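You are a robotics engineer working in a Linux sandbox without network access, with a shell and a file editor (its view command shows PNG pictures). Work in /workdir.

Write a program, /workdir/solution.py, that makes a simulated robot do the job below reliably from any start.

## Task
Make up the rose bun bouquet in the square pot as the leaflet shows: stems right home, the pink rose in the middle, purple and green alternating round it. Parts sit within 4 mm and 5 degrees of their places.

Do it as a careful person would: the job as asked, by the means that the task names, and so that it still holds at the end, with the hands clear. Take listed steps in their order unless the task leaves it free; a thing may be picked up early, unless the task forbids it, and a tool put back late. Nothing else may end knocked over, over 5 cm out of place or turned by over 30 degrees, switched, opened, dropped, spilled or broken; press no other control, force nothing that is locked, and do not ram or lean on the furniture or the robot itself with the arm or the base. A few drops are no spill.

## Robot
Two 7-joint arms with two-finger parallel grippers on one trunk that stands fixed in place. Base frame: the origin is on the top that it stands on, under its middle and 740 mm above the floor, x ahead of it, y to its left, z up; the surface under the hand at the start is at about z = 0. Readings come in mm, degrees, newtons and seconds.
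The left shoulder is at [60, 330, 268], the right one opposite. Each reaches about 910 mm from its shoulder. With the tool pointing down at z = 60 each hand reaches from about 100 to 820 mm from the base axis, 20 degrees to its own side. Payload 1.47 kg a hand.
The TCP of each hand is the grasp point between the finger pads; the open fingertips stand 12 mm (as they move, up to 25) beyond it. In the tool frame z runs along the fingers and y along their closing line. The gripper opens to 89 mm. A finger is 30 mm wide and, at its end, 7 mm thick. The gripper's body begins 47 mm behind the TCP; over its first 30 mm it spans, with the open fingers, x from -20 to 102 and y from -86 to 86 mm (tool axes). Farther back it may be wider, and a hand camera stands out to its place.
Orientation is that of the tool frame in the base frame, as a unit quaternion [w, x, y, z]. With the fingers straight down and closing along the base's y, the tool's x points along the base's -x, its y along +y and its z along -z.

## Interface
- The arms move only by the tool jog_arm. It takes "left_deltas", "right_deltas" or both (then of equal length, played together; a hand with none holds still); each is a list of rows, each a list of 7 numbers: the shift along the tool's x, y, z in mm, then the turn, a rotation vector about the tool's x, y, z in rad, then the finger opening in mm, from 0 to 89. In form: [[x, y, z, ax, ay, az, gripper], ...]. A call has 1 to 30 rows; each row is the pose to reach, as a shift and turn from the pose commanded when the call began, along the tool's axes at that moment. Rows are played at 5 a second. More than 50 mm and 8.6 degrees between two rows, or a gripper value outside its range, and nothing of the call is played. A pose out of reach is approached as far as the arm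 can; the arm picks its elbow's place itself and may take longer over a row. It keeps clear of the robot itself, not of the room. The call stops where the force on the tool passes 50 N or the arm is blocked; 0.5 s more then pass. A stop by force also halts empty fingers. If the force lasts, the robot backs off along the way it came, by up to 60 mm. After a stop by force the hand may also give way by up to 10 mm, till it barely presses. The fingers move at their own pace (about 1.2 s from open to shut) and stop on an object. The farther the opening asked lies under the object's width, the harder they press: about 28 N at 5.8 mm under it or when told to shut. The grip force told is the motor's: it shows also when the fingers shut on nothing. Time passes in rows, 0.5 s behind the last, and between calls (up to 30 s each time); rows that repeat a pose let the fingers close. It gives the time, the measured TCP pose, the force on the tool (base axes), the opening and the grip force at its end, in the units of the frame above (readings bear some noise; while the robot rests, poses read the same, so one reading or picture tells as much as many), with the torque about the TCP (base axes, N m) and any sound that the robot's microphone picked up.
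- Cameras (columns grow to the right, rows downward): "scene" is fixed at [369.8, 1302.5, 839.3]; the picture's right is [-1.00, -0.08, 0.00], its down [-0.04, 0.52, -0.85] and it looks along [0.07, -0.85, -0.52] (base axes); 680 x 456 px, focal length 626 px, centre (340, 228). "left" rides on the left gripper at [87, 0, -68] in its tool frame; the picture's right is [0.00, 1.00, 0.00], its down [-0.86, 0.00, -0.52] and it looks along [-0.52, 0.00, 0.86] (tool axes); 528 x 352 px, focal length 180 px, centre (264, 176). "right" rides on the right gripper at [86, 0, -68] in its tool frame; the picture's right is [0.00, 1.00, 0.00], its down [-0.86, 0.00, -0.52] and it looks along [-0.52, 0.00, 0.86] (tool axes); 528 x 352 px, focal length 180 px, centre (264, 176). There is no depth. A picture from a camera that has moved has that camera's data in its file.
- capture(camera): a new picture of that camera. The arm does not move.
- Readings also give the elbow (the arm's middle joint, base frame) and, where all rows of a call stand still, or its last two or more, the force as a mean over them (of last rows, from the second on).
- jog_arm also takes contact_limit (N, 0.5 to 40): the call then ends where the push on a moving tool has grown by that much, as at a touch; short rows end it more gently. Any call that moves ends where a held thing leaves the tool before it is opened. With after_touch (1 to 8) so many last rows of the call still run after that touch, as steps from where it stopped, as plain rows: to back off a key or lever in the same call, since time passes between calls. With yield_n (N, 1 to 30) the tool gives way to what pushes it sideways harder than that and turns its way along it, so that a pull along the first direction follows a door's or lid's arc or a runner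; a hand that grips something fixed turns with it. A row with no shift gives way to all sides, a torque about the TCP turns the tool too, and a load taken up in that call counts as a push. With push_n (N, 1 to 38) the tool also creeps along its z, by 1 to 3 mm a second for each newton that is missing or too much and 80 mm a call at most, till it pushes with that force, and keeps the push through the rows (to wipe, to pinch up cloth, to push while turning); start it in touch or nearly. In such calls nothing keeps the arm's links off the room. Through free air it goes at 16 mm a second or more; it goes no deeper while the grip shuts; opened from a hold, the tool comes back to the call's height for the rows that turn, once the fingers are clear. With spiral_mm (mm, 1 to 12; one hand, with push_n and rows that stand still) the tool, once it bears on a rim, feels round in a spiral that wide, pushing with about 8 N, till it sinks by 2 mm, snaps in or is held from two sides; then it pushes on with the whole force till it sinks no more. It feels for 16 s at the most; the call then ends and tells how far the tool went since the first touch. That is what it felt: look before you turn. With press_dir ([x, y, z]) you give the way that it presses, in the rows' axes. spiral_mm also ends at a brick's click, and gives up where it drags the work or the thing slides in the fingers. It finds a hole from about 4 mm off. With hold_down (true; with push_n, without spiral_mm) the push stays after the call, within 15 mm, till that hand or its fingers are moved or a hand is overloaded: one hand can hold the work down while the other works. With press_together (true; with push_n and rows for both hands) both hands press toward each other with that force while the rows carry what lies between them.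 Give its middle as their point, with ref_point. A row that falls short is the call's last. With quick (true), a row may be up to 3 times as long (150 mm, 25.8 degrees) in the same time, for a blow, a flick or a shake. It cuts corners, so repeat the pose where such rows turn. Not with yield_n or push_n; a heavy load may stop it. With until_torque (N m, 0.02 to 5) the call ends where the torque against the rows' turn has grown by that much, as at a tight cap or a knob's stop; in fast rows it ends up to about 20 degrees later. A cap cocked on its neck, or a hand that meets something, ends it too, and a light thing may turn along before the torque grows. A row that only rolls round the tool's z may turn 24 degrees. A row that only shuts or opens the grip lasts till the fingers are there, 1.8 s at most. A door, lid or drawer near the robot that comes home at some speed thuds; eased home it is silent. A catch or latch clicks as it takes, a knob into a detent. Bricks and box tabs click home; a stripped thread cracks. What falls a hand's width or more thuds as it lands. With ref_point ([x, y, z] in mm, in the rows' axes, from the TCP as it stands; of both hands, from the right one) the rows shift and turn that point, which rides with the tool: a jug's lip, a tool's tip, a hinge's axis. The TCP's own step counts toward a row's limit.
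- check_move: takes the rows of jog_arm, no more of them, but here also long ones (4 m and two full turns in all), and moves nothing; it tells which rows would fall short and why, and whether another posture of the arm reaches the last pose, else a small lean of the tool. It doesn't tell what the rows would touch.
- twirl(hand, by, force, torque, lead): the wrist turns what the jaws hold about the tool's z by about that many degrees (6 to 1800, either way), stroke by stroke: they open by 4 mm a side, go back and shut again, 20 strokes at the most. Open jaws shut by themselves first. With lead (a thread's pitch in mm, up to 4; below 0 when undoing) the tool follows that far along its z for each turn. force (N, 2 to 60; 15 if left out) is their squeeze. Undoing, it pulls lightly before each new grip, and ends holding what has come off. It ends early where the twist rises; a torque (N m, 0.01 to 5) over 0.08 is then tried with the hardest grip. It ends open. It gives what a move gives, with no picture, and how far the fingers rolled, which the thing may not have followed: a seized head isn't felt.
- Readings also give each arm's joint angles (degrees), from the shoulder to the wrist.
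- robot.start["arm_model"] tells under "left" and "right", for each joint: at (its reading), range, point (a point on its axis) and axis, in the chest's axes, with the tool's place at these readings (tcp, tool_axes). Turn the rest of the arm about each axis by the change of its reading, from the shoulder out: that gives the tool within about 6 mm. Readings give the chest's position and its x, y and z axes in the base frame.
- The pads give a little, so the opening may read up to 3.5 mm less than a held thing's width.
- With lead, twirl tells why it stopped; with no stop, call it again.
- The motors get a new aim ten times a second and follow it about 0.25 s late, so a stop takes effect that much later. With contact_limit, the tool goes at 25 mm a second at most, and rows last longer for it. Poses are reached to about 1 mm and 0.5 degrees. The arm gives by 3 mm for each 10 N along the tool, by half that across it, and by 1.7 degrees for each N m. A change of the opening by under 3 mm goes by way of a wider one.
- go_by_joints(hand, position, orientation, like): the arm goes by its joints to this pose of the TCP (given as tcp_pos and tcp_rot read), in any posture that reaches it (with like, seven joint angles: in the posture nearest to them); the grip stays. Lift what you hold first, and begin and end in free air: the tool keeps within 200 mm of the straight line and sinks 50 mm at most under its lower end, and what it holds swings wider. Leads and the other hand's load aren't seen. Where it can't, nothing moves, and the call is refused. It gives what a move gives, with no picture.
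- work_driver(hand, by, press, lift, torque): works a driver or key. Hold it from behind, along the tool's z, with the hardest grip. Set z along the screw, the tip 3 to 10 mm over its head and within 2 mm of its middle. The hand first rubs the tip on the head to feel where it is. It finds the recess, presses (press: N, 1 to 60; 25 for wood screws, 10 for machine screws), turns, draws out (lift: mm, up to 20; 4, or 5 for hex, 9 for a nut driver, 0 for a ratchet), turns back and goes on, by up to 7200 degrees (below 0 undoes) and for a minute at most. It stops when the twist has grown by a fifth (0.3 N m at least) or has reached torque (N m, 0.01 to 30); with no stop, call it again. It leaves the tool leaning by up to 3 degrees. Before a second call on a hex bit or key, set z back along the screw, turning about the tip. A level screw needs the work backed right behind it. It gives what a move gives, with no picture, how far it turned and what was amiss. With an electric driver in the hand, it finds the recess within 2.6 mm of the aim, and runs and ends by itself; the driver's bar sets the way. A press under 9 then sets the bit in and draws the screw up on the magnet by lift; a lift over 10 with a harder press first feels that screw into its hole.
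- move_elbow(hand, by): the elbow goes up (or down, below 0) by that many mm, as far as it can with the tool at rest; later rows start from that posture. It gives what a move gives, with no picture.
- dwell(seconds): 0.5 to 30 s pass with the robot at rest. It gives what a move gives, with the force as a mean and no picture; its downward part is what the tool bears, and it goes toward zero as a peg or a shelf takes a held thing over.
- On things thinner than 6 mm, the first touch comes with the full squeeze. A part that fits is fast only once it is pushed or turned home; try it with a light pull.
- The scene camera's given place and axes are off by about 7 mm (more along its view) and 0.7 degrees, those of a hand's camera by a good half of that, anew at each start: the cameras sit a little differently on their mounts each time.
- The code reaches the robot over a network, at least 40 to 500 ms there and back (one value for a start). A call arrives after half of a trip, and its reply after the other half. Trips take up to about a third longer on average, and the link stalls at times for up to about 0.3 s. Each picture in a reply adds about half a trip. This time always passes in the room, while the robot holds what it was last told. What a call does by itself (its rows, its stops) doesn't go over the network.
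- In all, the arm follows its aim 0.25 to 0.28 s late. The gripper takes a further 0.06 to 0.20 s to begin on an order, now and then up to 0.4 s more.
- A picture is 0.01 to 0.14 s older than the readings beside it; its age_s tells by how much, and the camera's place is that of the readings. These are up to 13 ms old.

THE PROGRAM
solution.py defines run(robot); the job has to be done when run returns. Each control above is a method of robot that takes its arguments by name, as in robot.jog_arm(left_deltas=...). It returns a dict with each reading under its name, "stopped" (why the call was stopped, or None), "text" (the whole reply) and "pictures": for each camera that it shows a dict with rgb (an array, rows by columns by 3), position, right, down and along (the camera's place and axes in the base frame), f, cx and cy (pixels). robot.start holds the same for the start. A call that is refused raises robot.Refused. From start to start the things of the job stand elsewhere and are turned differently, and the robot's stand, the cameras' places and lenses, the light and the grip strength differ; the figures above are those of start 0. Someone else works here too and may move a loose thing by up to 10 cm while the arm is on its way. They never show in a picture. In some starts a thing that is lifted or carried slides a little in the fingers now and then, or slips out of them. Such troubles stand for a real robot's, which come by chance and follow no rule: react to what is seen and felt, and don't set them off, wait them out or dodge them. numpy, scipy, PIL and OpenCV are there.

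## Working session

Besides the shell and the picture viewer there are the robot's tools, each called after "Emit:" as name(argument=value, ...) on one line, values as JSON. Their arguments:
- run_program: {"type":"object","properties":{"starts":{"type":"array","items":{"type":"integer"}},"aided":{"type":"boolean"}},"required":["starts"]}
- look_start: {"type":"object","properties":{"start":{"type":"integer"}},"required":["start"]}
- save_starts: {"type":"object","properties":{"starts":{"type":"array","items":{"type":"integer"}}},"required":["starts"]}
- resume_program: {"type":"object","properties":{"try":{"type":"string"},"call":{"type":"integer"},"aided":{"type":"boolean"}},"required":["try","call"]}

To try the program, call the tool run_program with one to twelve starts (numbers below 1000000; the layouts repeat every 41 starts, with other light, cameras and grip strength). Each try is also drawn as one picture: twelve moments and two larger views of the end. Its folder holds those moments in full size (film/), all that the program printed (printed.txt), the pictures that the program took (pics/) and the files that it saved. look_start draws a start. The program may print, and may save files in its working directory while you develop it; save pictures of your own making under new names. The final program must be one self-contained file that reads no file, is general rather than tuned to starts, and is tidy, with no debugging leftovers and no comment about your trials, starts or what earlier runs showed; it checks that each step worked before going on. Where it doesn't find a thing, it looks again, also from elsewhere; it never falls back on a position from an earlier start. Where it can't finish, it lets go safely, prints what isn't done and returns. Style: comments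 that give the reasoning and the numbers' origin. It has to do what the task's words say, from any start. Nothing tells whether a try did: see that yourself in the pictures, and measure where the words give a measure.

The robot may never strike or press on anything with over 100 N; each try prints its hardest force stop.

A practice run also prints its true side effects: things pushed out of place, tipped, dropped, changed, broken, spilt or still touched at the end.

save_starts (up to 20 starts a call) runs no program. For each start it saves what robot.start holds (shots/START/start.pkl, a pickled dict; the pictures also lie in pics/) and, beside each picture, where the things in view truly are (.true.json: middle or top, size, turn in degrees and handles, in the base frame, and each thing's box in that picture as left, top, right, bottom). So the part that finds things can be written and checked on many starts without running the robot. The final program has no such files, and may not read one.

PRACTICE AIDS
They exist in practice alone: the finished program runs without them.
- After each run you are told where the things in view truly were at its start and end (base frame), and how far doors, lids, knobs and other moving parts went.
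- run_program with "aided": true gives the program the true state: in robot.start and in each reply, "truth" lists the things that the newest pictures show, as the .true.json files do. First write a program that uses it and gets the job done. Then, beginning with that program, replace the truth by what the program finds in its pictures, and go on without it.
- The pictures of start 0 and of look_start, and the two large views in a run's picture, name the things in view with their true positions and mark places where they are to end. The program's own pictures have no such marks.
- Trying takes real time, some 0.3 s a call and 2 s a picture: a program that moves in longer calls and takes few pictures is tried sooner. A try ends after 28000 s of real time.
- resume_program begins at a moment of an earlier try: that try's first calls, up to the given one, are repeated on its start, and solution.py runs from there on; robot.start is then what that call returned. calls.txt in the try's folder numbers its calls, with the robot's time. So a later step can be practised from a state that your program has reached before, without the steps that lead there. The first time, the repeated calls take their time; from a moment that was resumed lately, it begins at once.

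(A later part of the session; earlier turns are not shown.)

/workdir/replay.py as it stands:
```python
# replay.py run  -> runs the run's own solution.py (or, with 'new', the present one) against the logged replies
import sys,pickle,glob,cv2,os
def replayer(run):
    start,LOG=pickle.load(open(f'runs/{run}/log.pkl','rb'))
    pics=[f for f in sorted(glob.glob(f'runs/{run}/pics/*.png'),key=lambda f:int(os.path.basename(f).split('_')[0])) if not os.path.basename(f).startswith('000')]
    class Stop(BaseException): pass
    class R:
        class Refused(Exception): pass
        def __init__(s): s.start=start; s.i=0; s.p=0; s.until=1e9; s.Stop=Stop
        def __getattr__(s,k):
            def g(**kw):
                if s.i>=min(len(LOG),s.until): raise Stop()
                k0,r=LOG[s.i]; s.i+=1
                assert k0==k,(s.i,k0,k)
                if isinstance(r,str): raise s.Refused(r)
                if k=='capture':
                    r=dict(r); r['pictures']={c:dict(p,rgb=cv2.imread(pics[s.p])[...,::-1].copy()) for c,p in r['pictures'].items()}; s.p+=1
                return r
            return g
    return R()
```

```bash
cd /workdir; grep -v '  pic' runs/019_start25/trace.txt | cut -c1-200 | awk -F'[][]' '$2>=540 && $2<=800' | grep -v 'fit purple rose 4' | head -120
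```

```text
[547]     fit purple rose 2 A 0.90/166 moved [-0.4  0.3  0. ] 1.2 err [-0.1 -2.3 10.8] tilt 1.9/166
[547]     fit purple rose 2 A 0.90/166 moved [-0.4  0.3  0. ] 1.2 err [-0.1 -2.3 10.8] tilt 1.9/166
[547]     fit pink rose 2 S 0.88/93 moved [ 0.9 -0.5  0. ] 0.0 err [ 2.  -1.1 -0.4] tilt 0.7/0
[547] plan_transfer -> purple rose [413.9  16.8  29. ] cost 6.6 left -0/47 open 64.8 direct 1.0s
[547] pick 
[550]     fit purple rose 1 S 0.96/67 moved [ 1.4  0.8 -0. ] 0.0 err [ 1.3 -1.5 10.7] tilt 2.0/166
[551]    jog_arm left [413.9, 16.2, 46.3] F [-0.8, -1.1, -0.1] w 64.8 0.1 
[552]     fit purple rose 1 S 0.75/106 moved [ 2.1  1.9 -0.2] 0.1 err [ 2.  -0.4 10.6] tilt 2.0/166
[554]     fit purple rose 1 H 0.93/101 moved [ 5.   5.3 -4.5] 1.3 err [3.9 3.9 6.2] tilt 2.2/166
[556]     fit purple rose 1 H 0.96/100 moved [ 0.6 -0.3 -0.1] 1.3 err [4.6 3.5 5.7] tilt 3.1/166
[556] fit 
[558]     fit purple rose 1 H 0.88/100 moved [ 1.2 -0.  -0.1] 1.4 err [4.1 1.2 7.2] tilt 24.2/146
[558]     fit holder 1 S 0.95/101 moved [ 1.  -0.2 -0. ] 0.3 err [ 0.7  0.3 -0.3] tilt 0.0/0
[558] insert 
[560]    jog_arm left [382.7, 184.7, 213.2] F [-0.1, -0.9, -1.1] w 45.7 6.6 
[561]     fit purple rose 1 H 0.90/99 moved [ 1.5  0.3 -1. ] 1.4 err [4.7 0.2 7.1] tilt 23.5/146
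[561]     fit holder 1 S 0.93/100 moved [1.6 0.9 0.2] 0.1 err [ 1.3  1.4 -0.1] tilt 0.0/0
[563]    jog_arm left [387.4, 185.3, 198.8] F [0.1, 0.1, 1.2] w 45.7 6.9 ['stopped in row 6 (left hand): touch']
[566]    jog_arm left [390.8, 189.6, 200.6] F [-0.2, -1.2, 0.4] w 45.7 6.9 ['stopped in row 6 (left hand): touch']
[569]    jog_arm left [386.3, 184.1, 198.2] F [-0.5, 0.7, 0.5] w 45.7 6.1 ['stopped in row 5 (left hand): touch']
[577]     fit holder 2 S 0.91/311 moved [0.3 0.2 0. ] 0.1 err [ 0.   0.8 -0.3] tilt 0.1/0
[577]     fit holder 2 S 0.91/311 moved [0.3 0.2 0. ] 0.1 err [ 0.   0.8 -0.3] tilt 0.1/0
[577] insert 
[580]    jog_arm left [382.1, 183.9, 213.2] F [0.8, -0.5, -0.2] w 45.7 6.4 
[581]     fit purple rose 1 H 0.84/98 moved [ 2.3  0.5 -1.3] 1.6 err [ 4.9 -0.5  6.7] tilt 22.9/146
[583]    jog_arm left [386.1, 186.7, 198.4] F [0.7, -0.3, 0.4] w 45.7 6.2 ['stopped in row 6 (left hand): touch']
[585] inspect 
[589]     fit holder 2 S 0.92/302 moved [ 0.6 -0.5  0.1] 0.3 err [ 0.7  0.3 -0.2] tilt 0.1/0
[589]     fit purple rose 2 A 0.72/149 moved [-7.1 -4.1  7.1] 0.7 err [-4.6 -4.5  8.7] tilt 23.2/144
[594]     fit holder 4 S 0.92/674 moved [-0.1  0.   0.4] 0.2 err [0.5 0.3 0.1] tilt 0.1/0
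[594] PRINT Setback: the purple rose does not sit right.
[594] inspect 
[594] plan_transfer -> purple rose [390.2 189.  179.5] cost 9.3 left -0/47 open 64.8 relay [281. -40.   8.] 3.4s
[601]     fit purple rose 2 A 0.94/104 moved [ 0.6  0.7 -2. ] 0.5 err [-3.8 -3.7  6.2] tilt 22.9/144
[601]     fit purple rose 2 A 0.94/104 moved [ 0.6  0.7 -2. ] 0.5 err [-3.8 -3.7  6.2] tilt 22.9/144
[601] plan_transfer -> purple rose [390.8 189.7 177.5] cost 11.5 left -0/47 open 64.8 relay [281. 110.   8.] 2.7s
[601] pick 
[604]     fit purple rose 1 S 0.90/49 moved [-1.8  0.2  0. ] 0.1 err [-5.6 -3.4  6.2] tilt 22.9/144
[605]    jog_arm left [384.5, 184.1, 193.0] F [-0.4, 0.6, 0.2] w 64.8 0.1 
[606]     fit purple rose 1 S 0.87/77 moved [-0.2  0.1  0. ] 0.1 err [-4.  -3.5  6.2] tilt 22.9/144
[608]     fit purple rose 1 H 0.80/105 moved [-3.   0.7 -2. ] 0.9 err [-6.6  0.2  3.3] tilt 22.0/150
[610]     fit purple rose 1 H 0.87/107 moved [ 1.5 -2.2  2. ] 0.8 err [-5.2 -1.8  5.3] tilt 21.4/150
[610] lay_down 
[612]     fit purple rose 1 H 0.83/106 moved [-0.7 -0.  -0.3] 0.6 err [-4.6  0.1  6.6] tilt 1.6/173
[613]    jog_arm left [279.5, 111.7, 51.1] F [0.6, -0.5, 1.2] w 47.4 13.4 ['stopped in row 25 (left hand): touch']
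[615] inspect 
[615] plan_transfer -> purple rose [281. 110.  27.] cost 4.6 left -0/47 open 64.8 direct 1.6s
[622]     fit purple rose 2 A 0.99/156 moved [-2.6 -3.1 10.4] 2.0 err [-0.6 -2.2 11.2] tilt 2.0/166
[622]     fit purple rose 2 A 0.99/156 moved [-2.6 -3.1 10.4] 2.0 err [-0.6 -2.2 11.2] tilt 2.0/166
[622]     fit pink rose 2 S 0.97/148 moved [-0.2  1.1  0.2] 0.1 err [ 0.9  0.5 -0.2] tilt 0.7/0
[622] plan_transfer -> purple rose [278.4 106.9  37.4] cost 6.7 left -0/47 open 64.8 direct 0.8s
[622] pick 
[626]     fit purple rose 1 S 1.00/67 moved [-0.1 -0.7  0. ] 0.0 err [-0.7 -2.8 11.2] tilt 2.0/166
[627]    jog_arm left [276.9, 105.1, 55.3] F [-0.3, -0.3, -0.1] w 64.6 0.2 
[628]     fit purple rose 1 S 0.85/108 moved [ 2.3  0.5 -0.1] 0.0 err [ 1.7 -1.7 11.1] tilt 2.0/166
[630]     fit purple rose 1 H 0.88/104 moved [-1.8 -1.3 -2.8] 0.6 err [-1.2 -1.6  7.9] tilt 2.2/166
[632]     fit purple rose 1 H 0.83/103 moved [-0.4 -0.2 -0.3] 0.7 err [-2.  -1.8  7.5] tilt 2.6/166
[632] fit 
[634]     fit purple rose 1 H 0.87/104 moved [0.3 0.1 0.1] 0.6 err [2.8 0.  7.3] tilt 23.5/161
[634]     fit holder 1 S 0.92/75 moved [-0.5 -0.3 -0. ] 0.3 err [ 0.1  0.1 -0.3] tilt 0.0/0
[634] insert 
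[636]    jog_arm left [518.2, 272.9, 212.1] F [0.2, -0.1, -1.4] w 44.9 6.9 
[637]     fit purple rose 1 H 0.85/104 moved [0.5 0.7 0.2] 0.6 err [3.  0.1 7.4] tilt 23.5/161
[637]     fit holder 1 S 0.94/87 moved [-0.9 -0.4  0. ] 0.1 err [-0.3 -0.1 -0.3] tilt 0.0/0
[639]    jog_arm left [515.7, 270.0, 199.0] F [0.2, 0.6, 1.9] w 44.9 6.9 ['stopped in row 6 (left hand): touch']
[642]    jog_arm left [513.3, 267.1, 200.2] F [0.2, 0.6, 0.6] w 44.9 6.9 ['stopped in row 6 (left hand): touch']
[645]    jog_arm left [515.8, 271.9, 198.7] F [0.4, 0.7, 0.3] w 44.9 6.3 ['stopped in row 5 (left hand): touch']
[653]     fit holder 2 S 0.91/289 moved [-0.7 -0.5 -0.2] 0.1 err [-0.1 -0.2 -0.5] tilt 0.1/0
[653]     fit holder 2 S 0.91/289 moved [-0.7 -0.5 -0.2] 0.1 err [-0.1 -0.2 -0.5] tilt 0.1/0
[653] insert 
[654]    go_by_joints left [546.5, 133.7, 317.1] F [0.5, 0.1, 0.0] w 41.4 0.0 ['heard: thud', 'stopped (left hand): the held thing left the tool; the commanded pose is now the measured one']
[654] PRINT Setback: the left arm was stopped: stopped (left hand): the held thing left the tool; the commanded pose is now the measured one.
[655] PRINT Setback: the left hand has lost its load.
[687] survey -> 14 views, walls 2, missing [] hol*[452. 229. 141.] pot*[452. 229.  50.] ste*[420. 277. 154.] ste*[404. 197. 154.] ste*[484. 181. 154.] ste*[499. 261. 154.] gre*[415. 283. 173.] gre*[48
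[687] inspect 
[693]     fit holder 2 S 0.90/392 moved [-0.5  0.3  0.3] 0.3 err [0.1 0.3 0. ] tilt 0.2/0
[693]     fit holder 2 A 0.92/400 moved [0.1 0.  0.6] 0.4 err [0.2 0.3 0.3] tilt 0.4/0
[693]     fit stem 2 A 0.99/82 moved [-0.2 -0.5 -0.7] 7.2 err [-4.5 -0.5 -1.9] tilt 16.5/22
[693]     fit stem 2 A 0.94/158 moved [ 0.8 -0.3 -0.1] 1.2 err [ 0.1 -0.1  0.2] tilt 22.6/22
[693]     fit green rose 2 A 0.88/74 moved [-1.6  1.8 -2.5] 0.2 err [-0.3  0.1 -0.9] tilt 22.6/22
[693]     fit green rose 2 A 0.91/100 moved [ 1.9 -1.4 -0.5] 0.2 err [0.7 0.8 1.1] tilt 22.3/22
[698]     fit holder 2 S 0.77/297 moved [0.5 0.3 0.1] 0.0 err [ 0.6  0.6 -0.2] tilt 0.0/0
[698]     fit stem 2 A 0.82/142 moved [-0.6 -0.  -0.6] 1.5 err [ 1.6 -0.  -0.2] tilt 23.0/22
[698]     fit holder 2 A 0.81/300 moved [-0.1 -0.3  0. ] 0.9 err [ 0.5  0.5 -0.3] tilt 0.9/0
[698]     fit stem 2 A 0.76/182 moved [ 0.5 -1.   0.6] 1.6 err [ 0.3 -0.7  1. ] tilt 22.8/22
[698]     fit green rose 2 A 0.89/76 moved [-1.   0.6 -2.1] 0.2 err [ 0.7 -0.7 -0.5] tilt 22.7/22
[698]     fit green rose 2 A 0.66/68 moved [ 2.7  0.1 -3.8] 0.2 err [ 2.1  2.7 -2.2] tilt 22.7/22
[704]     fit holder 2 S 0.96/278 moved [ 0.2 -1.2 -0. ] 0.0 err [ 0.8 -0.5 -0.3] tilt 0.0/0
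[704]     fit green rose 2 A 0.79/97 moved [-1.6  1.6 -1. ] 0.3 err [ 0.3 -0.9  0.6] tilt 22.4/22
[704]     fit holder 2 A 0.96/275 moved [ 0.  -0.  -0.1] 0.2 err [ 0.8 -0.6 -0.4] tilt 0.2/0
[704]     fit stem 2 A 0.99/164 moved [-0.9 -0.1 -1.2] 1.1 err [ 0.3 -0.6 -1. ] tilt 22.1/22
[704]     fit stem 2 A 0.97/148 moved [ 1.1 -0.3 -1.6] 0.5 err [ 1.1 -0.7 -1.4] tilt 22.3/22
[704]     fit green rose 2 A 0.84/70 moved [-0.1  0.1  4.1] 1.2 err [-0.5  1.5  5.7] tilt 23.2/22
[709]     fit holder 2 S 0.94/246 moved [-0.7  0.4 -0.1] 0.7 err [ 0.1 -0.1 -0.4] tilt 0.0/0
[709]     fit green rose 2 A 0.82/99 moved [ 2.1 -2.6 -2.1] 0.5 err [ 1.7 -0.3 -0.4] tilt 22.3/22
[709]     fit holder 2 A 0.94/251 moved [-0.   0.  -0.1] 0.1 err [ 0.1 -0.1 -0.4] tilt 0.1/0
[709]     fit stem 2 A 0.97/97 moved [-1.8  0.5 -1.6] 1.4 err [ 0.1 -0.5 -1.1] tilt 23.0/22
[709]     fit stem 2 A 0.75/67 moved [ 0.8 -0.3 -2.8] 2.7 err [-0.2 -1.7 -2.1] tilt 24.0/22
[709]     fit green rose 2 A 0.78/37 moved [-1.6  0.2 -1. ] 0.3 err [-0.9 -2.3  0.6] tilt 22.6/22
[709] plan_transfer -> purple rose [287.  303.2  19.7] cost 4.7 right -0/47 open 64.8 direct 1.9s
[717]     fit purple rose 2 A 0.77/155 moved [ 0.1  0.2 -0.8] 0.6 err [ 0.1 -0.6 -0.4] tilt 0.7/0
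[724] plan_transfer -> purple rose [286.6 303.3  19. ] cost 6.7 right -0/47 open 64.8 direct 0.9s
[724] pick 
[729]     fit purple rose 1 S 1.00/72 moved [-0.1 -0.4  0. ] 0.0 err [-0.5 -1.1 -0.2] tilt 0.0/0
[730]    jog_arm right [287.5, 304.3, 37.5] F [-0.3, -0.7, -0.2] w 64.6 0.0 
[731]     fit purple rose 1 S 0.88/118 moved [-1.1  0.4  0. ] 0.0 err [-1.5 -0.3 -0.2] tilt 0.0/0
[733]     fit purple rose 1 H 0.88/118 moved [-0.8 -0.5  0.7] 0.5 err [-1.1 -0.2  0.5] tilt 0.5/0
[735]     fit purple rose 1 H 0.86/118 moved [-0.1 -0.1  0.1] 0.7 err [-0.8 -0.3  1.4] tilt 1.2/0
[735] fit 
[737]     fit purple rose 1 H 0.91/118 moved [ 0.1  0.  -0. ] 0.8 err [-1.7 -0.4  0.9] tilt 22.1/22
[737]     fit holder 1 S 0.86/64 moved [-0.  0. -0.] 0.6 err [ 0.1 -0.1 -0.3] tilt 0.0/0
[737] insert 
[739]    jog_arm right [382.5, 182.1, 212.8] F [0.5, 0.1, -1.3] w 48.1 13.7 
[740]     fit purple rose 1 H 0.90/118 moved [0.4 0.1 0.3] 0.5 err [-0.5 -1.2  1.1] tilt 22.3/23
[740]     fit holder 1 S 0.85/150 moved [0.1 0.5 0.2] 0.8 err [ 0.2  0.4 -0.1] tilt 0.3/0
[742]    jog_arm right [393.0, 188.9, 190.9] F [-0.3, 0.3, -0.3] w 48.1 14.3 ['stopped in row 10 (right hand): touch']
[744] inspect 
[748]     fit holder 2 S 0.78/306 moved [0.1 0.5 0.4] 0.7 err [0.3 0.4 0.1] tilt 0.2/0
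[748]     fit purple rose 2 A 0.94/113 moved [-2.  -3.  -0.1] 0.2 err [ 0.2 -1.5  1.5] tilt 22.7/22
[748]     fit holder 2 A 0.87/303 moved [ 0.1 -0.7  1.4] 0.1 err [ 0.4 -0.3  1.1] tilt 0.1/0
```

View /workdir/runs/019_start25/film.png

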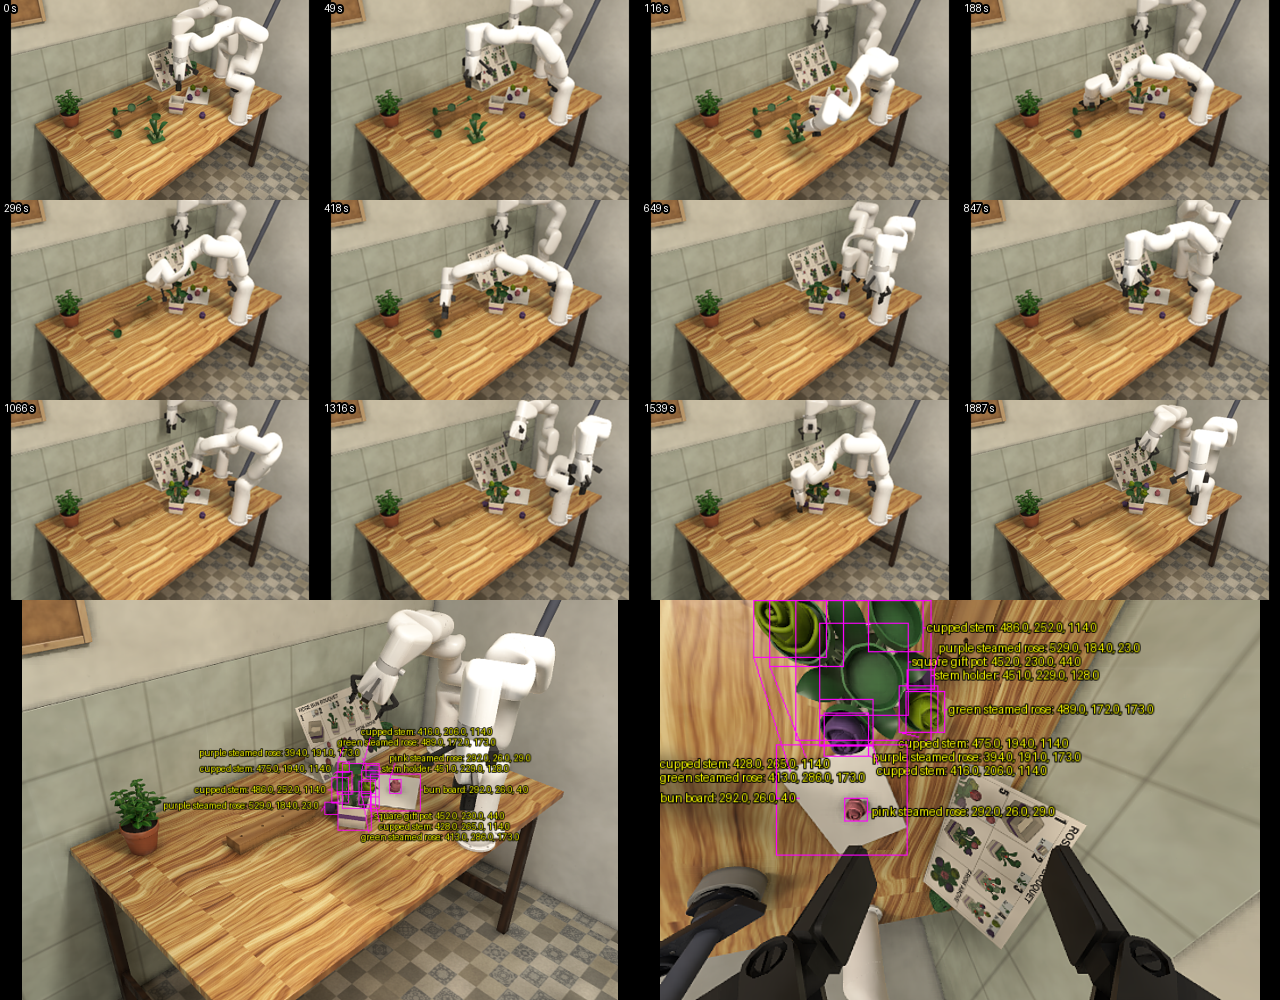

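```bash
cd /workdir; T(){ echo "== $1"; grep -v '  pic' runs/019_start$1/trace.txt | cut -c1-210 | awk -F'[][]' -v a=$2 -v b=$3 '$2>=a && $2<=b'; }; T 25 470 547 | grep -v 'fit \(stem\|holder\|green\)' | head -40; T 9 190 345 | grep -v '    fit' | head -70
```

```text
== 25
[471] survey -> 30 views, walls 2, missing ['stem'] hol*[452. 229. 141.] pot*[452. 229.  50.] ste*[420. 277. 154.] ste*[483. 181. 154.] ste*[499. 261. 154.] gre*[415. 284. 173.] gre*[488. 175. 173.] pur[415.  1
[471] inspect 
[480] PRINT Setback: the stem is not to be found.
[519] survey -> 14 views, walls 2, missing [] hol*[452. 229. 141.] pot*[452. 229.  50.] ste*[420. 277. 154.] ste*[404. 197. 154.] ste*[483. 181. 154.] ste*[499. 261. 154.] gre*[415. 284. 173.] gre*[488. 175. 17
[519] inspect 
[539] plan_transfer -> purple rose [414.3  16.4  29. ] cost 4.7 left -0/47 open 64.8 direct 2.2s
[547]     fit purple rose 2 A 0.90/166 moved [-0.4  0.3  0. ] 1.2 err [-0.1 -2.3 10.8] tilt 1.9/166
[547]     fit purple rose 2 A 0.90/166 moved [-0.4  0.3  0. ] 1.2 err [-0.1 -2.3 10.8] tilt 1.9/166
[547]     fit pink rose 2 S 0.88/93 moved [ 0.9 -0.5  0. ] 0.0 err [ 2.  -1.1 -0.4] tilt 0.7/0
[547] plan_transfer -> purple rose [413.9  16.8  29. ] cost 6.6 left -0/47 open 64.8 direct 1.0s
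[547] pick 
== 9
[191] plan_transfer -> stem [-40.8 234.6  25. ] cost 15.7 left 0/16 open 33.5 relay [ 215.9 -124.5    2.8] 4.6s
[196] plan_transfer -> stem [-40.6 234.1  24.4] cost 17.8 left 0/16 open 33.5 relay [504.6  25.8   2.8] 3.6s
[196] pick 
[198] REFUSED go_by_joints it found no way there; nothing moved {'hand': 'left', 'position': [-72.6, 382.2, 296.2], 'orientation': [-0.5, 0.8, -0.4, 0.1], 'like': [131.3, -32.0, 17.0, 144.0, 27.1, 125.3, 94.7]}
[199] REFUSED go_by_joints it found no way there; nothing moved {'hand': 'left', 'position': [-72.6, 382.2, 296.2], 'orientation': [-0.5, 0.8, -0.4, 0.1], 'like': [131.3, -32.0, 17.0, 144.0, 27.1, 125.3, 94.7]}
[200] REFUSED go_by_joints it found no way there; nothing moved {'hand': 'left', 'position': [-72.6, 382.2, 296.2], 'orientation': [-0.5, 0.8, -0.4, 0.1], 'like': [131.3, -32.0, 17.0, 144.0, 27.1, 125.3, 94.7]}
[200] REFUSED go_by_joints it found no way there; nothing moved {'hand': 'left', 'position': [-75.4, 346.9, 272.5], 'orientation': [-0.4, 0.8, -0.3, 0.1], 'like': [127.7, -33.8, 14.0, 146.0, 23.2, 118.6, 93.1]}
[200] PRINT Setback: a move of the left arm was refused: it found no way there; nothing moved.
[200] inspect 
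[200] plan_transfer -> stem [-40.6 234.1  24.4] cost 16.1 right 78/7 open 25 relay [314.7 -18.9   2.8] 4.7s
[211] plan_transfer -> stem [-40.5 234.1  24.9] cost 17.0 right -78/7 open 25 relay [267.8  -5.5   2.8] 3.4s
[211] pick 
[212] PRINT Setback: no free way for the right arm.
[212] inspect 
[212] plan_transfer -> stem [-40.5 234.1  24.9] cost 18.7 right 78/7 open 25 relay [ 304.4 -149.     2.8] 4.7s
[222] plan_transfer -> stem [-41.7 234.8  24. ] cost 21.2 right 98/7 open 25 relay [390.4  68.6   2.8] 3.5s
[222] pick 
[223] PRINT Setback: no free way for the right arm.
[265] survey -> 14 views, walls 2, missing [] hol*[385. 243. 141.] pot*[385. 243.  50.] ste*[383. 300. 154.] ste*[328. 240. 154.] ste*[387. 185. 154.] ste[-41. 234.  25.] gre[588. 512.  26.] gre[677. 454.  26.]
[265] inspect 
[270] plan_transfer -> stem [-40.8 234.4  24.9] cost 18.0 right 78/7 open 25 relay [552.7  87.4   2.8] 4.4s
[278] plan_transfer -> stem [-40.9 234.2  24.7] cost 18.8 right -100/53 open 71 relay [191.5   6.6   2.8] 3.2s
[278] pick 
[282]    jog_arm right [-41.6, 238.3, 36.0] F [-0.7, -0.1, 0.4] w 70.8 0.3 
[286] lay_down 
[286] PRINT Setback: no free way for the right arm.
[287] lay_down 
[288] PRINT Setback: no free way for the right arm.
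[289] lay_down 
[290] PRINT Setback: no free way for the right arm.
[291] lay_down 
[292] PRINT Setback: no free way for the right arm.
[293] lay_down 
[294] PRINT Setback: no free way for the right arm.
[295] lay_down 
[296] PRINT Setback: no free way for the right arm.
[297] lay_down 
[303]    jog_arm right [404.2, 104.8, 35.6] F [0.5, 0.0, 1.0] w 53.9 27.6 ['stopped in row 26 (right hand): touch']
```

```bash
cd /workdir; T(){ echo "== $1"; grep -v '  pic' runs/019_start$1/trace.txt | cut -c1-210 | awk -F'[][]' -v a=$2 -v b=$3 '$2>=a && $2<=b'; }; T 19 235 345 | grep -v '    fit' | head -40; T 15 350 420 | grep -v 'fit \(stem\|holder\|green\)' | head -50;  T 4 45 82 | head -30
```

```text
== 19
[237]    jog_arm left [467.6, 149.0, 167.8] F [-0.3, 0.3, 1.2] w 54.5 28.0 ['stopped in row 15 (left hand): touch']
[238]    jog_arm left [468.2, 149.9, 167.4] F [1.4, -1.2, 13.2] w 54.5 28.2 
[240] inspect 
[245] plan_transfer -> NONE 1.8s
[258] PRINT Setback: there is no way to get a stem into its place.
[258] inspect 
[258] plan_transfer -> NONE 1.8s
[268] PRINT Setback: there is no way to get a stem into its place.
[268] inspect 
[268] plan_transfer -> NONE 1.8s
[280] PRINT Setback: there is no way to get a stem into its place.
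[320] survey -> 14 views, walls 2, missing [] hol*[399. 162. 141.] pot*[399. 162.  50.] ste*[343. 177. 154.] ste*[455. 147. 154.] ste[870. 308.  25.] ste[791. 236.  25.] gre[ 257. -126.   26.] gre[181.  52.  19
[320] inspect 
[325] plan_transfer -> stem [791.1 236.4  24.8] cost 10.2 left -100/53 open 71 relay [415.4 310.4   2.8] 3.2s
[331] plan_transfer -> stem [790.8 236.3  23.9] cost 12.2 left -100/53 open 71 relay [499.1 587.    2.8] 1.8s
[331] pick 
[336]    jog_arm left [795.3, 237.3, 36.8] F [0.2, 0.6, 0.1] w 70.6 0.0 
[340] lay_down 
[344]    jog_arm left [474.0, 685.3, 36.3] F [0.3, 0.4, 0.7] w 53.9 28.0 ['stopped in row 26 (left hand): touch']
== 15
[350]     fit purple rose 2 A 0.85/162 moved [-0.4  0.4 -0.3] 0.3 err [-0.9 -0.4 -0.1] tilt 0.5/0
[356]     fit purple rose 4 A 0.87/300 moved [-0.4  0.6 -0.3] 0.3 err [-0.8 -0.3 -0.1] tilt 0.3/0
[356]     fit purple rose 4 A 0.87/300 moved [ 0. -0.  0.] 0.2 err [-0.8 -0.3 -0.1] tilt 0.2/0
[356]     fit purple rose 4 A 0.63/299 moved [ 4.1 -0.2 -3.1] 0.9 err [ 5.  -0.5 -4.6] tilt 75.8/0
[356]     fit purple rose 4 A 0.59/297 moved [ 3.4  0.6 -3.4] 0.3 err [ 4.3  0.8 -4.8] tilt 75.3/0
[356]     fit purple rose 4 A 0.54/296 moved [ 0.2  0.6 -2.6] 0.5 err [ 0.9  1.3 -4. ] tilt 75.1/0
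[356]     fit purple rose 4 A 0.62/302 moved [ 1.1  1.1 -3.3] 1.5 err [ 1.5  2.1 -4.6] tilt 74.0/0
[356]     fit purple rose 4 A 0.61/303 moved [ 0.7  0.4 -1.7] 0.8 err [ 0.8  1.7 -3.1] tilt 75.4/0
[356]     fit purple rose 4 A 0.63/298 moved [ 1.1 -1.2 -0.7] 1.3 err [ 0.7  0.3 -2.1] tilt 75.5/0
[356]     fit purple rose 4 A 0.64/298 moved [ 1.4 -1.2 -0.1] 0.9 err [ 0.6  0.3 -1.5] tilt 74.7/0
[356]     fit purple rose 4 A 0.64/297 moved [ 1.3 -0.6  0.4] 0.7 err [-0.   0.8 -1. ] tilt 74.6/0
[356]     fit purple rose 4 A 0.60/297 moved [ 0.7 -0.   0.4] 0.6 err [-0.9  1.2 -1. ] tilt 74.7/0
[356]     fit purple rose 4 A 0.61/302 moved [ 0.4 -0.1  0.8] 1.1 err [-1.6  0.9 -0.6] tilt 74.8/0
[356]     fit purple rose 4 A 0.65/298 moved [-2.8  1.7 -1.5] 0.7 err [-5.1  2.4 -2.9] tilt 75.4/0
[356]     fit purple rose 4 A 0.53/298 moved [-0.3 -0.  -2.5] 1.1 err [-2.8  0.2 -3.8] tilt 74.0/0
[356]     fit purple rose 4 A 0.54/301 moved [ 0.8 -0.9 -1.5] 1.6 err [-1.7 -1.1 -2.9] tilt 73.4/0
[356]     fit purple rose 4 A 0.56/301 moved [ 1.6 -1.  -0.9] 1.4 err [-0.9 -1.7 -2.3] tilt 73.7/0
[356]     fit purple rose 4 A 0.56/310 moved [ 1.3 -1.  -1.8] 0.8 err [-1.  -2.1 -3.2] tilt 75.6/0
[356]     fit purple rose 4 A 0.61/310 moved [-0.1 -2.2 -2.4] 2.1 err [-2.2 -3.6 -3.9] tilt 77.1/0
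[356]     fit purple rose 4 A 0.62/309 moved [ 0.6 -2.1 -2.1] 3.1 err [-1.1 -3.9 -3.6] tilt 78.0/0
[356]     fit purple rose 4 A 0.61/310 moved [ 0.9 -1.5 -1.7] 1.9 err [-0.4 -3.4 -3.1] tilt 76.9/0
[356]     fit purple rose 4 A 0.60/311 moved [ 0.2 -0.  -1.1] 1.5 err [-0.7 -2.  -2.6] tilt 75.6/0
[356]     fit purple rose 4 A 0.54/308 moved [ 0.6 -2.1 -2.1] 2.7 err [ 0.2 -4.1 -3.5] tilt 77.6/0
[356]     fit purple rose 4 A 0.54/310 moved [ 1.2 -2.2 -2.5] 1.9 err [ 1.2 -4.  -4. ] tilt 76.8/0
[356]     fit purple rose 4 A 0.63/309 moved [ 3.2 -3.2 -2.4] 2.6 err [ 3.6 -4.7 -3.9] tilt 77.6/0
[356]     fit purple rose 4 A 0.63/309 moved [ 3.1 -1.8 -3.1] 2.2 err [ 3.8 -2.9 -4.6] tilt 77.2/0
[356]     fit purple rose 4 A 0.62/304 moved [ 2.8 -0.9 -2.8] 1.0 err [ 3.6 -1.7 -4.2] tilt 75.5/0
[356]     fit purple rose 4 A 0.60/310 moved [ 2.5 -0.  -2.8] 1.2 err [ 3.3 -0.3 -5.5] tilt 115.5/0
[356]     fit purple rose 4 A 0.55/310 moved [ 1.5  0.6 -2.3] 0.6 err [ 2.3  0.8 -5. ] tilt 114.8/0
[356]     fit purple rose 4 A 0.54/310 moved [ 1.4  0.5 -1.6] 0.6 err [ 1.9  1.  -4.2] tilt 115.4/0
[356]     fit purple rose 4 A 0.57/308 moved [ 2.5  0.8 -2.2] 0.6 err [ 2.8  1.7 -4.9] tilt 115.4/0
[356]     fit purple rose 4 A 0.61/309 moved [ 1.  -0.3 -0.3] 1.7 err [ 1.   0.9 -2.9] tilt 113.4/0
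[356]     fit purple rose 4 A 0.61/309 moved [ 1.1 -0.4  0.1] 1.5 err [ 0.7  0.9 -2.5] tilt 113.5/0
[356]     fit purple rose 4 A 0.60/310 moved [ 1.4 -0.5 -0.5] 0.7 err [ 0.6  0.9 -3.1] tilt 114.4/0
[356]     fit purple rose 4 A 0.65/309 moved [ 1.2  0.8 -2.5] 0.3 err [-0.   2.2 -5.1] tilt 114.9/0
[356]     fit purple rose 4 A 0.63/308 moved [ 0.7  0.8 -2.5] 0.5 err [-0.9  2.  -5.1] tilt 115.4/0
[356]     fit purple rose 4 A 0.60/308 moved [ 0.   0.4 -2.2] 1.2 err [-1.9  1.3 -4.9] tilt 116.2/0
[356]     fit purple rose 4 A 0.61/307 moved [-1.4  0.2 -3.4] 1.1 err [-3.6  0.8 -6. ] tilt 116.0/0
[356]     fit purple rose 4 A 0.58/309 moved [-0.9 -0.4 -3.5] 1.8 err [-3.3 -0.2 -6.2] tilt 116.4/0
[356]     fit purple rose 4 A 0.62/311 moved [-1.  -0.7 -4. ] 0.5 err [-3.5 -0.9 -6.6] tilt 114.7/0
[356]     fit purple rose 4 A 0.58/312 moved [-1.2 -1.3 -4.4] 1.1 err [-3.6 -1.9 -7. ] tilt 113.9/0
[356]     fit purple rose 4 A 0.58/313 moved [-0.7 -1.8 -4.1] 1.6 err [-3.  -2.8 -6.6] tilt 113.4/0
[356]     fit purple rose 4 A 0.56/312 moved [ 0.3 -1.9 -3.3] 0.7 err [-1.7 -3.3 -5.9] tilt 115.6/0
[356]     fit purple rose 4 A 0.56/312 moved [ 0.3 -1.4 -2.9] 1.0 err [-1.3 -3.  -5.5] tilt 115.3/0
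[356]     fit purple rose 4 A 0.68/312 moved [ 0.  -1.2 -2.9] 2.3 err [-1.2 -3.1 -5.5] tilt 113.0/0
[356]     fit purple rose 4 A 0.71/312 moved [ 0.2 -1.7 -2.7] 0.9 err [-0.6 -3.6 -5.3] tilt 114.1/0
[356]     fit purple rose 4 A 0.72/312 moved [ 1.6 -3.2 -2.4] 0.9 err [ 1.2 -5.  -5. ] tilt 114.8/0
[356]     fit purple rose 4 A 0.72/310 moved [ 2.2 -3.4 -2.4] 0.3 err [ 2.2 -5.  -5. ] tilt 115.2/0
[356]     fit purple rose 4 A 0.68/311 moved [ 2.2 -2.6 -1.7] 0.8 err [ 2.6 -4.  -4.3] tilt 114.6/0
== 4
[46]     fit pot 2 S 0.77/392 moved [ 0.5 -0.2  0.1] 0.2 err [ 0.4 -0.2 -0.1] tilt 0.3/0
[46]     fit pot 2 S 0.77/392 moved [ 0.5 -0.2  0.1] 0.2 err [ 0.4 -0.2 -0.1] tilt 0.3/0
[51]     fit holder 2 S 0.94/666 moved [-0.4  0.1  0.1] 0.2 err [-0.3 -0.5 -0.3] tilt 0.2/0
[51]     fit holder 2 S 0.94/666 moved [-0.4  0.1  0.1] 0.2 err [-0.3 -0.5 -0.3] tilt 0.2/0
[51] plan_transfer -> holder [569.7 429.5  95. ] cost 14.7 left 20/53 open 71 relay [184. 163.   0.] 4.5s
[51] pick 
[54]     fit holder 1 S 0.92/317 moved [ 0.  -0.1 -0.1] 0.1 err [-0.3 -0.6 -0.4] tilt 0.1/0
[55]    jog_arm left [573.9, 428.2, 167.2] F [0.2, 0.4, -0.5] w 70.8 0.1 
[56]     fit holder 1 S 0.90/479 moved [-0.   0.2 -0. ] 0.1 err [-0.3 -0.3 -0.3] tilt 0.1/0
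[59]     fit holder 1 H 0.91/476 moved [-0.6  0.2  0.3] 0.3 err [-0.  -0.5 -0.1] tilt 0.3/0
[59] lay_down 
[59] PRINT Setback: no free way for the left arm.
[60] lay_down 
[66]     fit holder 1 H 0.92/474 moved [0.1 0.  0.1] 0.1 err [ 0.2 -0.2  0.2] tilt 0.1/0
[67]    jog_arm left [539.1, 686.3, 167.2] F [0.2, -0.4, -0.7] w 51.7 28.0 ['stopped in row 26 (left hand): touch']
[69] inspect 
[69] plan_transfer -> holder [534. 688.  95.] cost 4.7 left -0/53 open 71 direct 1.1s
[74]     fit pot 2 S 0.94/519 moved [-0.3  0.3  0.1] 0.2 err [ 0.1  0.  -0.4] tilt 0.1/0
[74]     fit pot 2 S 0.94/519 moved [-0.3  0.3  0.1] 0.2 err [ 0.1  0.  -0.4] tilt 0.1/0
[79]     fit holder 2 S 0.04/624 moved [ 9.6 -8.5 -0. ] 13.7 err [-50.4  18.5  -0.3] tilt 0.0/0
[79]     fit holder 2 S 0.04/624 moved [ 9.6 -8.5 -0. ] 13.7 err [-50.4  18.5  -0.3] tilt 0.0/0
[79] PRINT Setback: the holder is not where it was.
```

```bash
cd /workdir; T(){ echo "== $1"; grep -v '  pic' runs/019_start$1/trace.txt | cut -c1-${4:-210} | awk -F'[][]' -v a=$2 -v b=$3 '$2>=a && $2<=b'; }; T 19 0 260 400 | grep 'survey\|plan_tr'; T 19 245 260 | head; T 15 357 415 | grep -v 'fit \(stem\|holder\|green\)' | grep -v 'tilt \(7.\|11.\|17.\)\../' | head -50; python3 surveys.py 019_start19 019_start25 019_start9 019_start4
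```

```text
[46] survey -> 18 views, walls 2, missing [] hol[516. 321.  95.] pot[399. 162.  50.] ste[711.  61.  24.] ste[790. 237.  25.] ste[837. 387.  25.] ste[484. 145.  24.] gre[ 257. -126.   26.] gre[181.  52.  19.] pur[401. -54.  26.] pur[239. 207.  20.] pin[289. -45.  26.] 22.7s
[46] plan_transfer -> holder [516.4 321.   95.3] cost 4.7 left -0/53 open 71 direct 1.5s
[57] plan_transfer -> holder [516.3 320.5  95. ] cost 6.6 left -0/53 open 71 direct 1.2s
[78] plan_transfer -> stem [711.   61.4  24. ] cost 5.9 left 58/53 open 71 direct 3.2s
[83] plan_transfer -> stem [710.7  60.6  24.4] cost 8.2 left 58/53 open 71 direct 0.9s
[114] plan_transfer -> stem [837.  387.3  24.9] cost 7.2 left 45/53 open 71 direct 2.0s
[121] plan_transfer -> stem [837.5 386.8  25.1] cost 8.6 left 58/53 open 71 direct 0.8s
[126] plan_transfer -> stem [837.5 386.8  25.1] cost 8.9 left 45/53 open 71 direct 2.2s
[185] survey -> 22 views, walls 2, missing [] hol*[399. 161. 141.] pot*[399. 161.  50.] ste*[343. 176. 154.] ste[791. 237.  25.] ste[484. 145.  24.] ste[870. 308.  25.] gre[ 256. -126.   25.] gre[181.  52.  18.] pur[400. -54.  27.] pur[238. 207.  19.] pin[289. -45.  27.] 33.9s
[193] plan_transfer -> stem [484.  145.2  24.2] cost 14.9 left -78/7 open 16 relay [590.7 523.6   2.8] 4.5s
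[202] plan_transfer -> stem [484.3 145.   23.6] cost 16.2 left -78/7 open 16 relay [453.  714.8   2.8] 2.0s
[216] plan_transfer -> stem [506.2 632.9  24.1] cost 5.1 left 35/53 open 71 direct 2.1s
[222] plan_transfer -> stem [509.6 635.   24.4] cost 7.0 left 35/53 open 71 direct 0.8s
[245] plan_transfer -> NONE 1.8s
[258] plan_transfer -> NONE 1.8s
== 19
[245]     fit holder 2 S 0.88/562 moved [-0.4  0.8  0. ] 0.7 err [-0.4 -0.2 -0.3] tilt 0.2/0
[245]     fit stem 2 A 0.89/141 moved [ 0.2 -0.8 -0.7] 1.0 err [-0.4 -0.9 -0.4] tilt 22.5/22
[245]     fit holder 2 A 0.87/562 moved [-0.  0.  0.] 0.3 err [-0.5 -0.1 -0.3] tilt 0.3/0
[245]     fit stem 2 A 0.95/111 moved [-0.3 -0.2 -0.5] 1.1 err [-0.1 -0.5 -0.4] tilt 21.7/22
[245] plan_transfer -> NONE 1.8s
[251]     fit stem 2 A 0.93/293 moved [ 0.  -0.4 -1.1] 1.1 err [ 0. -0. -0.] tilt 77.7/78
[251]     fit stem 2 A 0.93/293 moved [ 0.  -0.4 -1.1] 1.1 err [ 0. -0. -0.] tilt 77.7/78
[251]     fit stem 2 S 0.97/33 moved [ 1.7  0.3 -0. ] 1.2 err [1.6 0.6 0.4] tilt 76.9/78
[258]     fit stem 2 A 0.96/100 moved [ 0.1 -0.8 -0.6] 1.8 err [-0.2 -0.7  0.3] tilt 77.6/78
== 15
[361]     fit purple rose 1 S 0.87/70 moved [ 1.  -0.7 -0. ] 0.0 err [ 0.2 -0.9 -0.2] tilt 0.0/0
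[362]    jog_arm right [252.5, 85.3, 44.2] F [0.6, 0.0, 0.6] w 65.0 0.0 
[363]     fit purple rose 1 S 0.84/113 moved [ 0.8 -0.  -0. ] 0.0 err [ 0.  -0.3 -0.2] tilt 0.0/0
[365]     fit purple rose 1 H 0.79/112 moved [ 0.9 -1.  -0.7] 0.6 err [ 0.  -0.3 -0.8] tilt 0.6/0
[367]     fit purple rose 1 H 0.90/112 moved [-0.6  0.2  0.3] 0.7 err [-0.6 -0.7  0. ] tilt 1.2/0
[367] fit 
[371]     fit purple rose 1 H 0.71/110 moved [ 1.  -0.8 -0.4] 0.5 err [ 1.6 -1.5 -0.1] tilt 23.4/23
[371] insert 
[374]    jog_arm right [341.4, 184.6, 213.6] F [0.4, -0.5, -0.2] w 48.6 21.8 
[375]     fit purple rose 1 H 0.68/102 moved [10.8 -4.  -2.4] 1.2 err [11.  -4.3 -2.8] tilt 23.7/22
[377]    jog_arm right [334.1, 185.1, 198.1] F [0.0, 0.1, 0.1] w 48.6 21.2 ['stopped in row 7 (right hand): touch']
[379] inspect 
[383]     fit purple rose 2 A 0.89/122 moved [-4.6  3.   5.3] 0.7 err [-1.8 -0.4  0.9] tilt 22.7/16
[387]     fit purple rose 4 A 0.83/237 moved [-4.5  3.1  4.8] 1.5 err [-1.6 -0.4  0.4] tilt 21.8/16
[387]     fit purple rose 4 A 0.83/237 moved [-4.5  3.1  4.8] 1.5 err [-1.6 -0.4  0.4] tilt 21.8/16
[387]     fit purple rose 4 A 0.90/242 moved [ 0.4 -0.3  0.3] 1.0 err [-0.8 -1.2  0.9] tilt 1.0/16
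[387] PRINT Setback: the purple rose does not sit right.
[387] inspect 
[387] plan_transfer -> purple rose [347.2 176.8 178.1] cost 6.3 right 14/47 open 64.8 direct 1.1s
[393]     fit purple rose 2 A 0.97/136 moved [-0.1  0.4  0. ] 1.8 err [-0.9 -0.7  0.9] tilt 2.8/16
[393]     fit purple rose 2 A 0.97/136 moved [-0.1  0.4  0. ] 1.8 err [-0.9 -0.7  0.9] tilt 2.8/16
[393] plan_transfer -> purple rose [347.1 177.2 178.1] cost 8.2 right 14/47 open 64.8 direct 1.0s
[393] pick 
[397]     fit purple rose 1 S 1.00/72 moved [-0.2  0.   0. ] 0.0 err [-1.1 -0.7  0.9] tilt 2.8/16
[398]    jog_arm right [343.9, 181.5, 197.1] F [-0.6, -0.3, -0.4] w 64.8 0.0 
[399]     fit purple rose 1 S 0.80/113 moved [-0.2 -0.3  0. ] 0.0 err [-1.1 -1.   0.9] tilt 2.8/16
[401]     fit purple rose 1 H 0.79/107 moved [ 2.3 -3.9 -5.7] 1.3 err [ 2.8 -3.  -4.6] tilt 4.0/16
[403]     fit purple rose 1 H 0.83/108 moved [-1.6  0.8  2.1] 1.8 err [ 1.2 -2.9 -2.2] tilt 5.8/16
[403] fit 
[405]     fit purple rose 1 H 0.92/111 moved [-0.7 -0.1  1.4] 1.6 err [ 2.2  0.4 -1.2] tilt 25.3/35
[405] insert 
[407]    jog_arm right [337.9, 182.9, 212.6] F [0.0, 0.1, -0.5] w 47.7 16.3 
[408]     fit purple rose 1 H 0.81/111 moved [-0.7 -0.2  1.4] 0.8 err [ 2.2  0.2 -1.4] tilt 24.5/35
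[410]    jog_arm right [343.2, 178.2, 195.0] F [-0.6, -0.5, 1.1] w 47.7 16.2 ['stopped in row 8 (right hand): touch']
[412] inspect 
019_start19 [(46, 18), (185, 22), (320, 14)]
019_start25 [(45, 18), (273, 14), (471, 30), (519, 14), (687, 14), (815, 14), (901, 14), (982, 14)]
019_start9 [(43, 18), (265, 14), (346, 14)]
019_start4 [(41, 18), (110, 14), (263, 14), (321, 14), (423, 14)]
```

```bash
cd /workdir; python3 final.py runs/019_start{4,9,11,12,15,16,18,19,25} 2>&1 | head -1; python3 final.py 019_start{4,9,11,12,15,16,18,19,25}; grep '^\[37[1-5]\]' runs/019_start15/trace.txt | cut -c1-150; cat pics.py; cat state.py; cat grab.py
```

```text
Traceback (most recent call last):
019_start4 holder [ 0.  0. 84.] yaw -1.0 tilt 0 | pin r0.0 side0.0 z217.0 t0 | cup r42.4 side0.0 z114.0 t22 | pur r68.4 side0.3 z173.0 t22 | cup r41.8 side1.2 z114.0 t22 | gre r68.7 side1.3 z173.0 t22 | cup r42.4 side0.0 z114.0 t22 | pur r69.4 side0.0 z173.0 t22 | cup r42.4 side0.0 z114.0 t22 | gre r68.4 side0.3 z173.0 t22
019_start9 holder [-1.4  0.  84. ] yaw 0.0 tilt 0 | pin r1.0 side0.0 z217.0 t0 | cup r42.0 side0.5 z114.0 t22 | pur r69.0 side-1.4 z173.0 t22 | cup r42.0 side0.5 z114.0 t22 | gre r69.0 side-0.4 z173.0 t22 | cup r42.0 side-0.5 z114.0 t22 | pur r69.0 side-0.4 z173.0 t22 | cup r42.0 side-0.5 z114.0 t22 | gre r67.0 side-1.3 z173.0 t22
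019_start11 holder [-0.5 -1.3 84. ] yaw 0.0 tilt 0 | pin r2.2 side0.0 z217.0 t0 | cup r42.2 side1.0 z114.0 t22 | pur r69.3 side-0.9 z173.0 t22 | cup r42.2 side1.0 z114.0 t22 | gre r68.7 side0.4 z173.0 t22 | cup r41.8 side0.0 z114.0 t22 | pur r68.2 side1.7 z173.0 t22 | cup r42.7 side-0.3 z114.0 t22 | gre r69.1 side1.3 z173.0 t22
019_start12 holder [-0.7 -0.7 84. ] yaw 0.0 tilt 0 | pin r2.0 side0.0 z217.0 t0 | cup r42.0 side-0.5 z114.0 t22 | pur r69.1 side-0.6 z173.0 t22 | cup r42.0 side-0.5 z114.0 t22 | gre r69.0 side1.4 z173.0 t22 | cup r42.0 side0.5 z114.0 t22 | pur r68.0 side1.4 z173.0 t22 | cup r43.0 side0.5 z114.0 t22 | gre r68.0 side0.4 z173.0 t22
019_start15 holder [-1.  1. 84.] yaw 0.0 tilt 0 | pin r1.0 side0.0 z217.0 t0 | cup r41.7 side0.0 z114.0 t22 | pur r67.9 side-0.2 z173.0 t22 | cup r42.4 side0.7 z114.0 t22 | gre r67.9 side-0.2 z173.0 t22 | cup r41.7 side0.0 z114.0 t22 | pur r68.6 side0.5 z173.0 t22 | cup r42.4 side0.7 z114.0 t22 | gre r68.6 side0.5 z173.0 t22
019_start16 holder [ 0.2 -1.4 84. ] yaw 0.0 tilt 0 | pin r1.0 side0.0 z217.0 t0 | cup r41.4 side0.5 z114.0 t22 | pur r68.9 side-0.2 z173.0 t22 | cup r42.6 side-0.3 z114.0 t22 | gre r68.5 side2.7 z173.0 t22 | cup r42.4 side0.6 z114.0 t22 | pur r68.6 side1.7 z173.0 t22 | cup r41.4 side0.5 z114.0 t22 | gre r68.6 side1.7 z173.0 t22
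019_start18 holder [ 1.  -0.3 84. ] yaw 0.0 tilt 0 | pin r1.4 side0.0 z217.0 t0 | cup r42.1 side0.4 z114.0 t22 | pur r68.9 side1.6 z173.0 t22 | cup r42.1 side0.4 z114.0 t22 | gre r67.5 side2.0 z173.0 t22 | cup r42.1 side0.4 z114.0 t22 | pur r68.9 side1.6 z173.0 t22 | cup r42.1 side0.4 z114.0 t22 | gre r68.5 side0.2 z173.0 t22
019_start19 holder [ 0.5  0.9 84. ] yaw 0.0 tilt 0 | pin r1.4 side0.0 z217.0 t0 | cup r42.4 side-0.0 z114.0 t22 | pur r69.1 side0.9 z173.0 t22 | cup r42.4 side-0.0 z114.0 t22 | gre r69.0 side-2.2 z173.0 t22 | cup r42.4 side-0.0 z114.0 t22 | pur r68.2 side0.7 z173.0 t22 | cup r42.4 side-0.0 z114.0 t22 | gre r68.7 side-1.3 z173.0 t22
019_start25 holder [ 0.8  1.2 84. ] yaw 0.0 tilt 0 | pur r71.6 side2.4 z181.0 t161 | cup r42.4 side0.3 z114.0 t22 | pur r68.5 side-0.4 z173.0 t22 | cup r41.9 side-0.5 z114.0 t22 | gre r68.5 side-0.4 z173.0 t22 | cup r42.7 side-1.1 z114.0 t22 | cup r41.9 side-0.5 z114.0 t22 | gre r68.5 side-0.4 z173.0 t22
[371]   pic 115 right
[371]     fit purple rose 1 H 0.71/110 moved [ 1.  -0.8 -0.4] 0.5 err [ 1.6 -1.5 -0.1] tilt 23.4/23
[371]     fit holder 1 S 0.93/97 moved [-0.3 -0.2  0. ] 0.1 err [ 0.  -0.6 -0.3] tilt 0.0/0
[371] insert 
[374]    jog_arm right [341.4, 184.6, 213.6] F [0.4, -0.5, -0.2] w 48.6 21.8 
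[375]   pic 116 right
[375]     fit purple rose 1 H 0.68/102 moved [10.8 -4.  -2.4] 1.2 err [11.  -4.3 -2.8] tilt 23.7/22
[375]     fit holder 1 S 0.90/78 moved [-0.6 -0.2  0.1] 0.2 err [-0.3 -0.6 -0.2] tilt 0.0/0
import sys,glob,cv2,os,numpy as np
# pics.py run i,j,k cols scale
P=[f for f in sorted(glob.glob(f'runs/{sys.argv[1]}/pics/*.png'),key=lambda f:int(os.path.basename(f).split('_')[0])) if not os.path.basename(f).startswith('000')]
I=[j for a in sys.argv[2].split(',') for j in (range(int(a.split('-')[0]),int(a.split('-')[1])+1) if '-' in a else [int(a)])]
s=float(sys.argv[4]); c=int(sys.argv[3]); ims=[]
for i in I:
    im=cv2.resize(cv2.imread(P[i]),(int(528*s),int(352*s)),interpolation=cv2.INTER_CUBIC); cv2.putText(im,str(i),(3,20),0,.7,(0,255,255),2); ims.append(im)
while len(ims)%c: ims.append(ims[0]*0)
cv2.imwrite('v/a.png',np.vstack([np.hstack(ims[i:i+c]) for i in range(0,len(ims),c)]))
# state.py run call... : replays and saves the job's state; load_state(name) rebuilds it with the present lib
import sys,pickle,types,io
def dump(m,job,name):
    room=job.room
    d=dict(start=room.hands[0].robot.start,corners=room.corners,walls=room.walls,stock=room.stock,
           hands=[{k:v for k,v in h.__dict__.items() if k in('T','q','width','opening','part','grasp','bias','camera','pressing','shunned','trail')} for h in room.hands])
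    sys.modules['sol']=m; pickle.dump(d,open(f'/workdir/v/st/{name}.pkl','wb'))
def load_state(name,G):
    class U(pickle.Unpickler):
        def find_class(s,mod,n): return G[n] if mod=='sol' else super().find_class(mod,n)
    d=U(open(f'/workdir/v/st/{name}.pkl','rb')).load()
    class R: start=d['start']
    job=G['Job'](R()); room=job.room; room.corners,room.walls,room.stock=d['corners'],d['walls'],d['stock']
    for h,v in zip(room.hands,d['hands']): h.__dict__.update(v)
    return job
if __name__=='__main__':
    from rp import rp
    m,job=rp(sys.argv[1],int(sys.argv[2])); dump(m,job,f'{sys.argv[1]}_{sys.argv[2]}'); print('saved',sys.argv[1:],[(p.name[:3],p.centre.round()) for p in job.room.stock.parts])
# grab.py run until : replays, and saves every Stock.fit call with <5 views as a test case
import sys,pickle,importlib.util,copy,os
from replay import replayer
run,until=sys.argv[1],int(sys.argv[2])
sp=importlib.util.spec_from_file_location('sol',f'runs/{run}/solution.py'); m=importlib.util.module_from_spec(sp); sys.modules['sol']=m; sp.loader.exec_module(m)
R=replayer(run); R.until=until; job=m.Job(R); C=[]
f=m.Stock.fit
def g(self,part,views,slack,*a,**k):
    r=f(self,part,views,slack,*a,**k)
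    if len(views)<5 and job.room.stock is self or len(views)>4 and part.name=='pot':
        for v in views: v.maps={}
        if part.name=='pot' or k.get('held'):
            C.append(pickle.dumps(dict(stock=self,part=part,views=views,slack=slack,a=a,k=k,r=tuple(r),run=run,n=R.i if hasattr(R,'i') else 0)))
    return r
m.Stock.fit=g
try: job.work()
except R.Stop: pass
except Exception as e: print('EXC',repr(e))
os.makedirs('v/fc',exist_ok=True); pickle.dump(C,open(f'v/fc/{run}.pkl','wb')); print(run,len(C))
```

```bash
cd /workdir; grep -n 'pic' runs/019_start25/trace.txt | awk -F'[][]' '$2>=540 && $2<=556' ; grep 'pic' runs/019_start25/trace.txt | awk -F'[][]' '$2>=615 && $2<=630'; grep 'pic' runs/019_start25/trace.txt | awk -F'[][]' '$2>=750 && $2<=765'
```

```text
545:[544]   pic 186 left
546:[547]   pic 187 left
551:[547] pick 
552:[550]   pic 188 left
555:[552]   pic 189 left
557:[554]   pic 190 left
559:[556]   pic 191 left
[619]   pic 208 left
[622]   pic 209 left
[622] pick 
[626]   pic 210 left
[628]   pic 211 left
[630]   pic 212 left
[753]   pic 252 left
[756]   pic 253 left
[759]   pic 254 left
[761]   pic 255 left
[764]   pic 256 left
```

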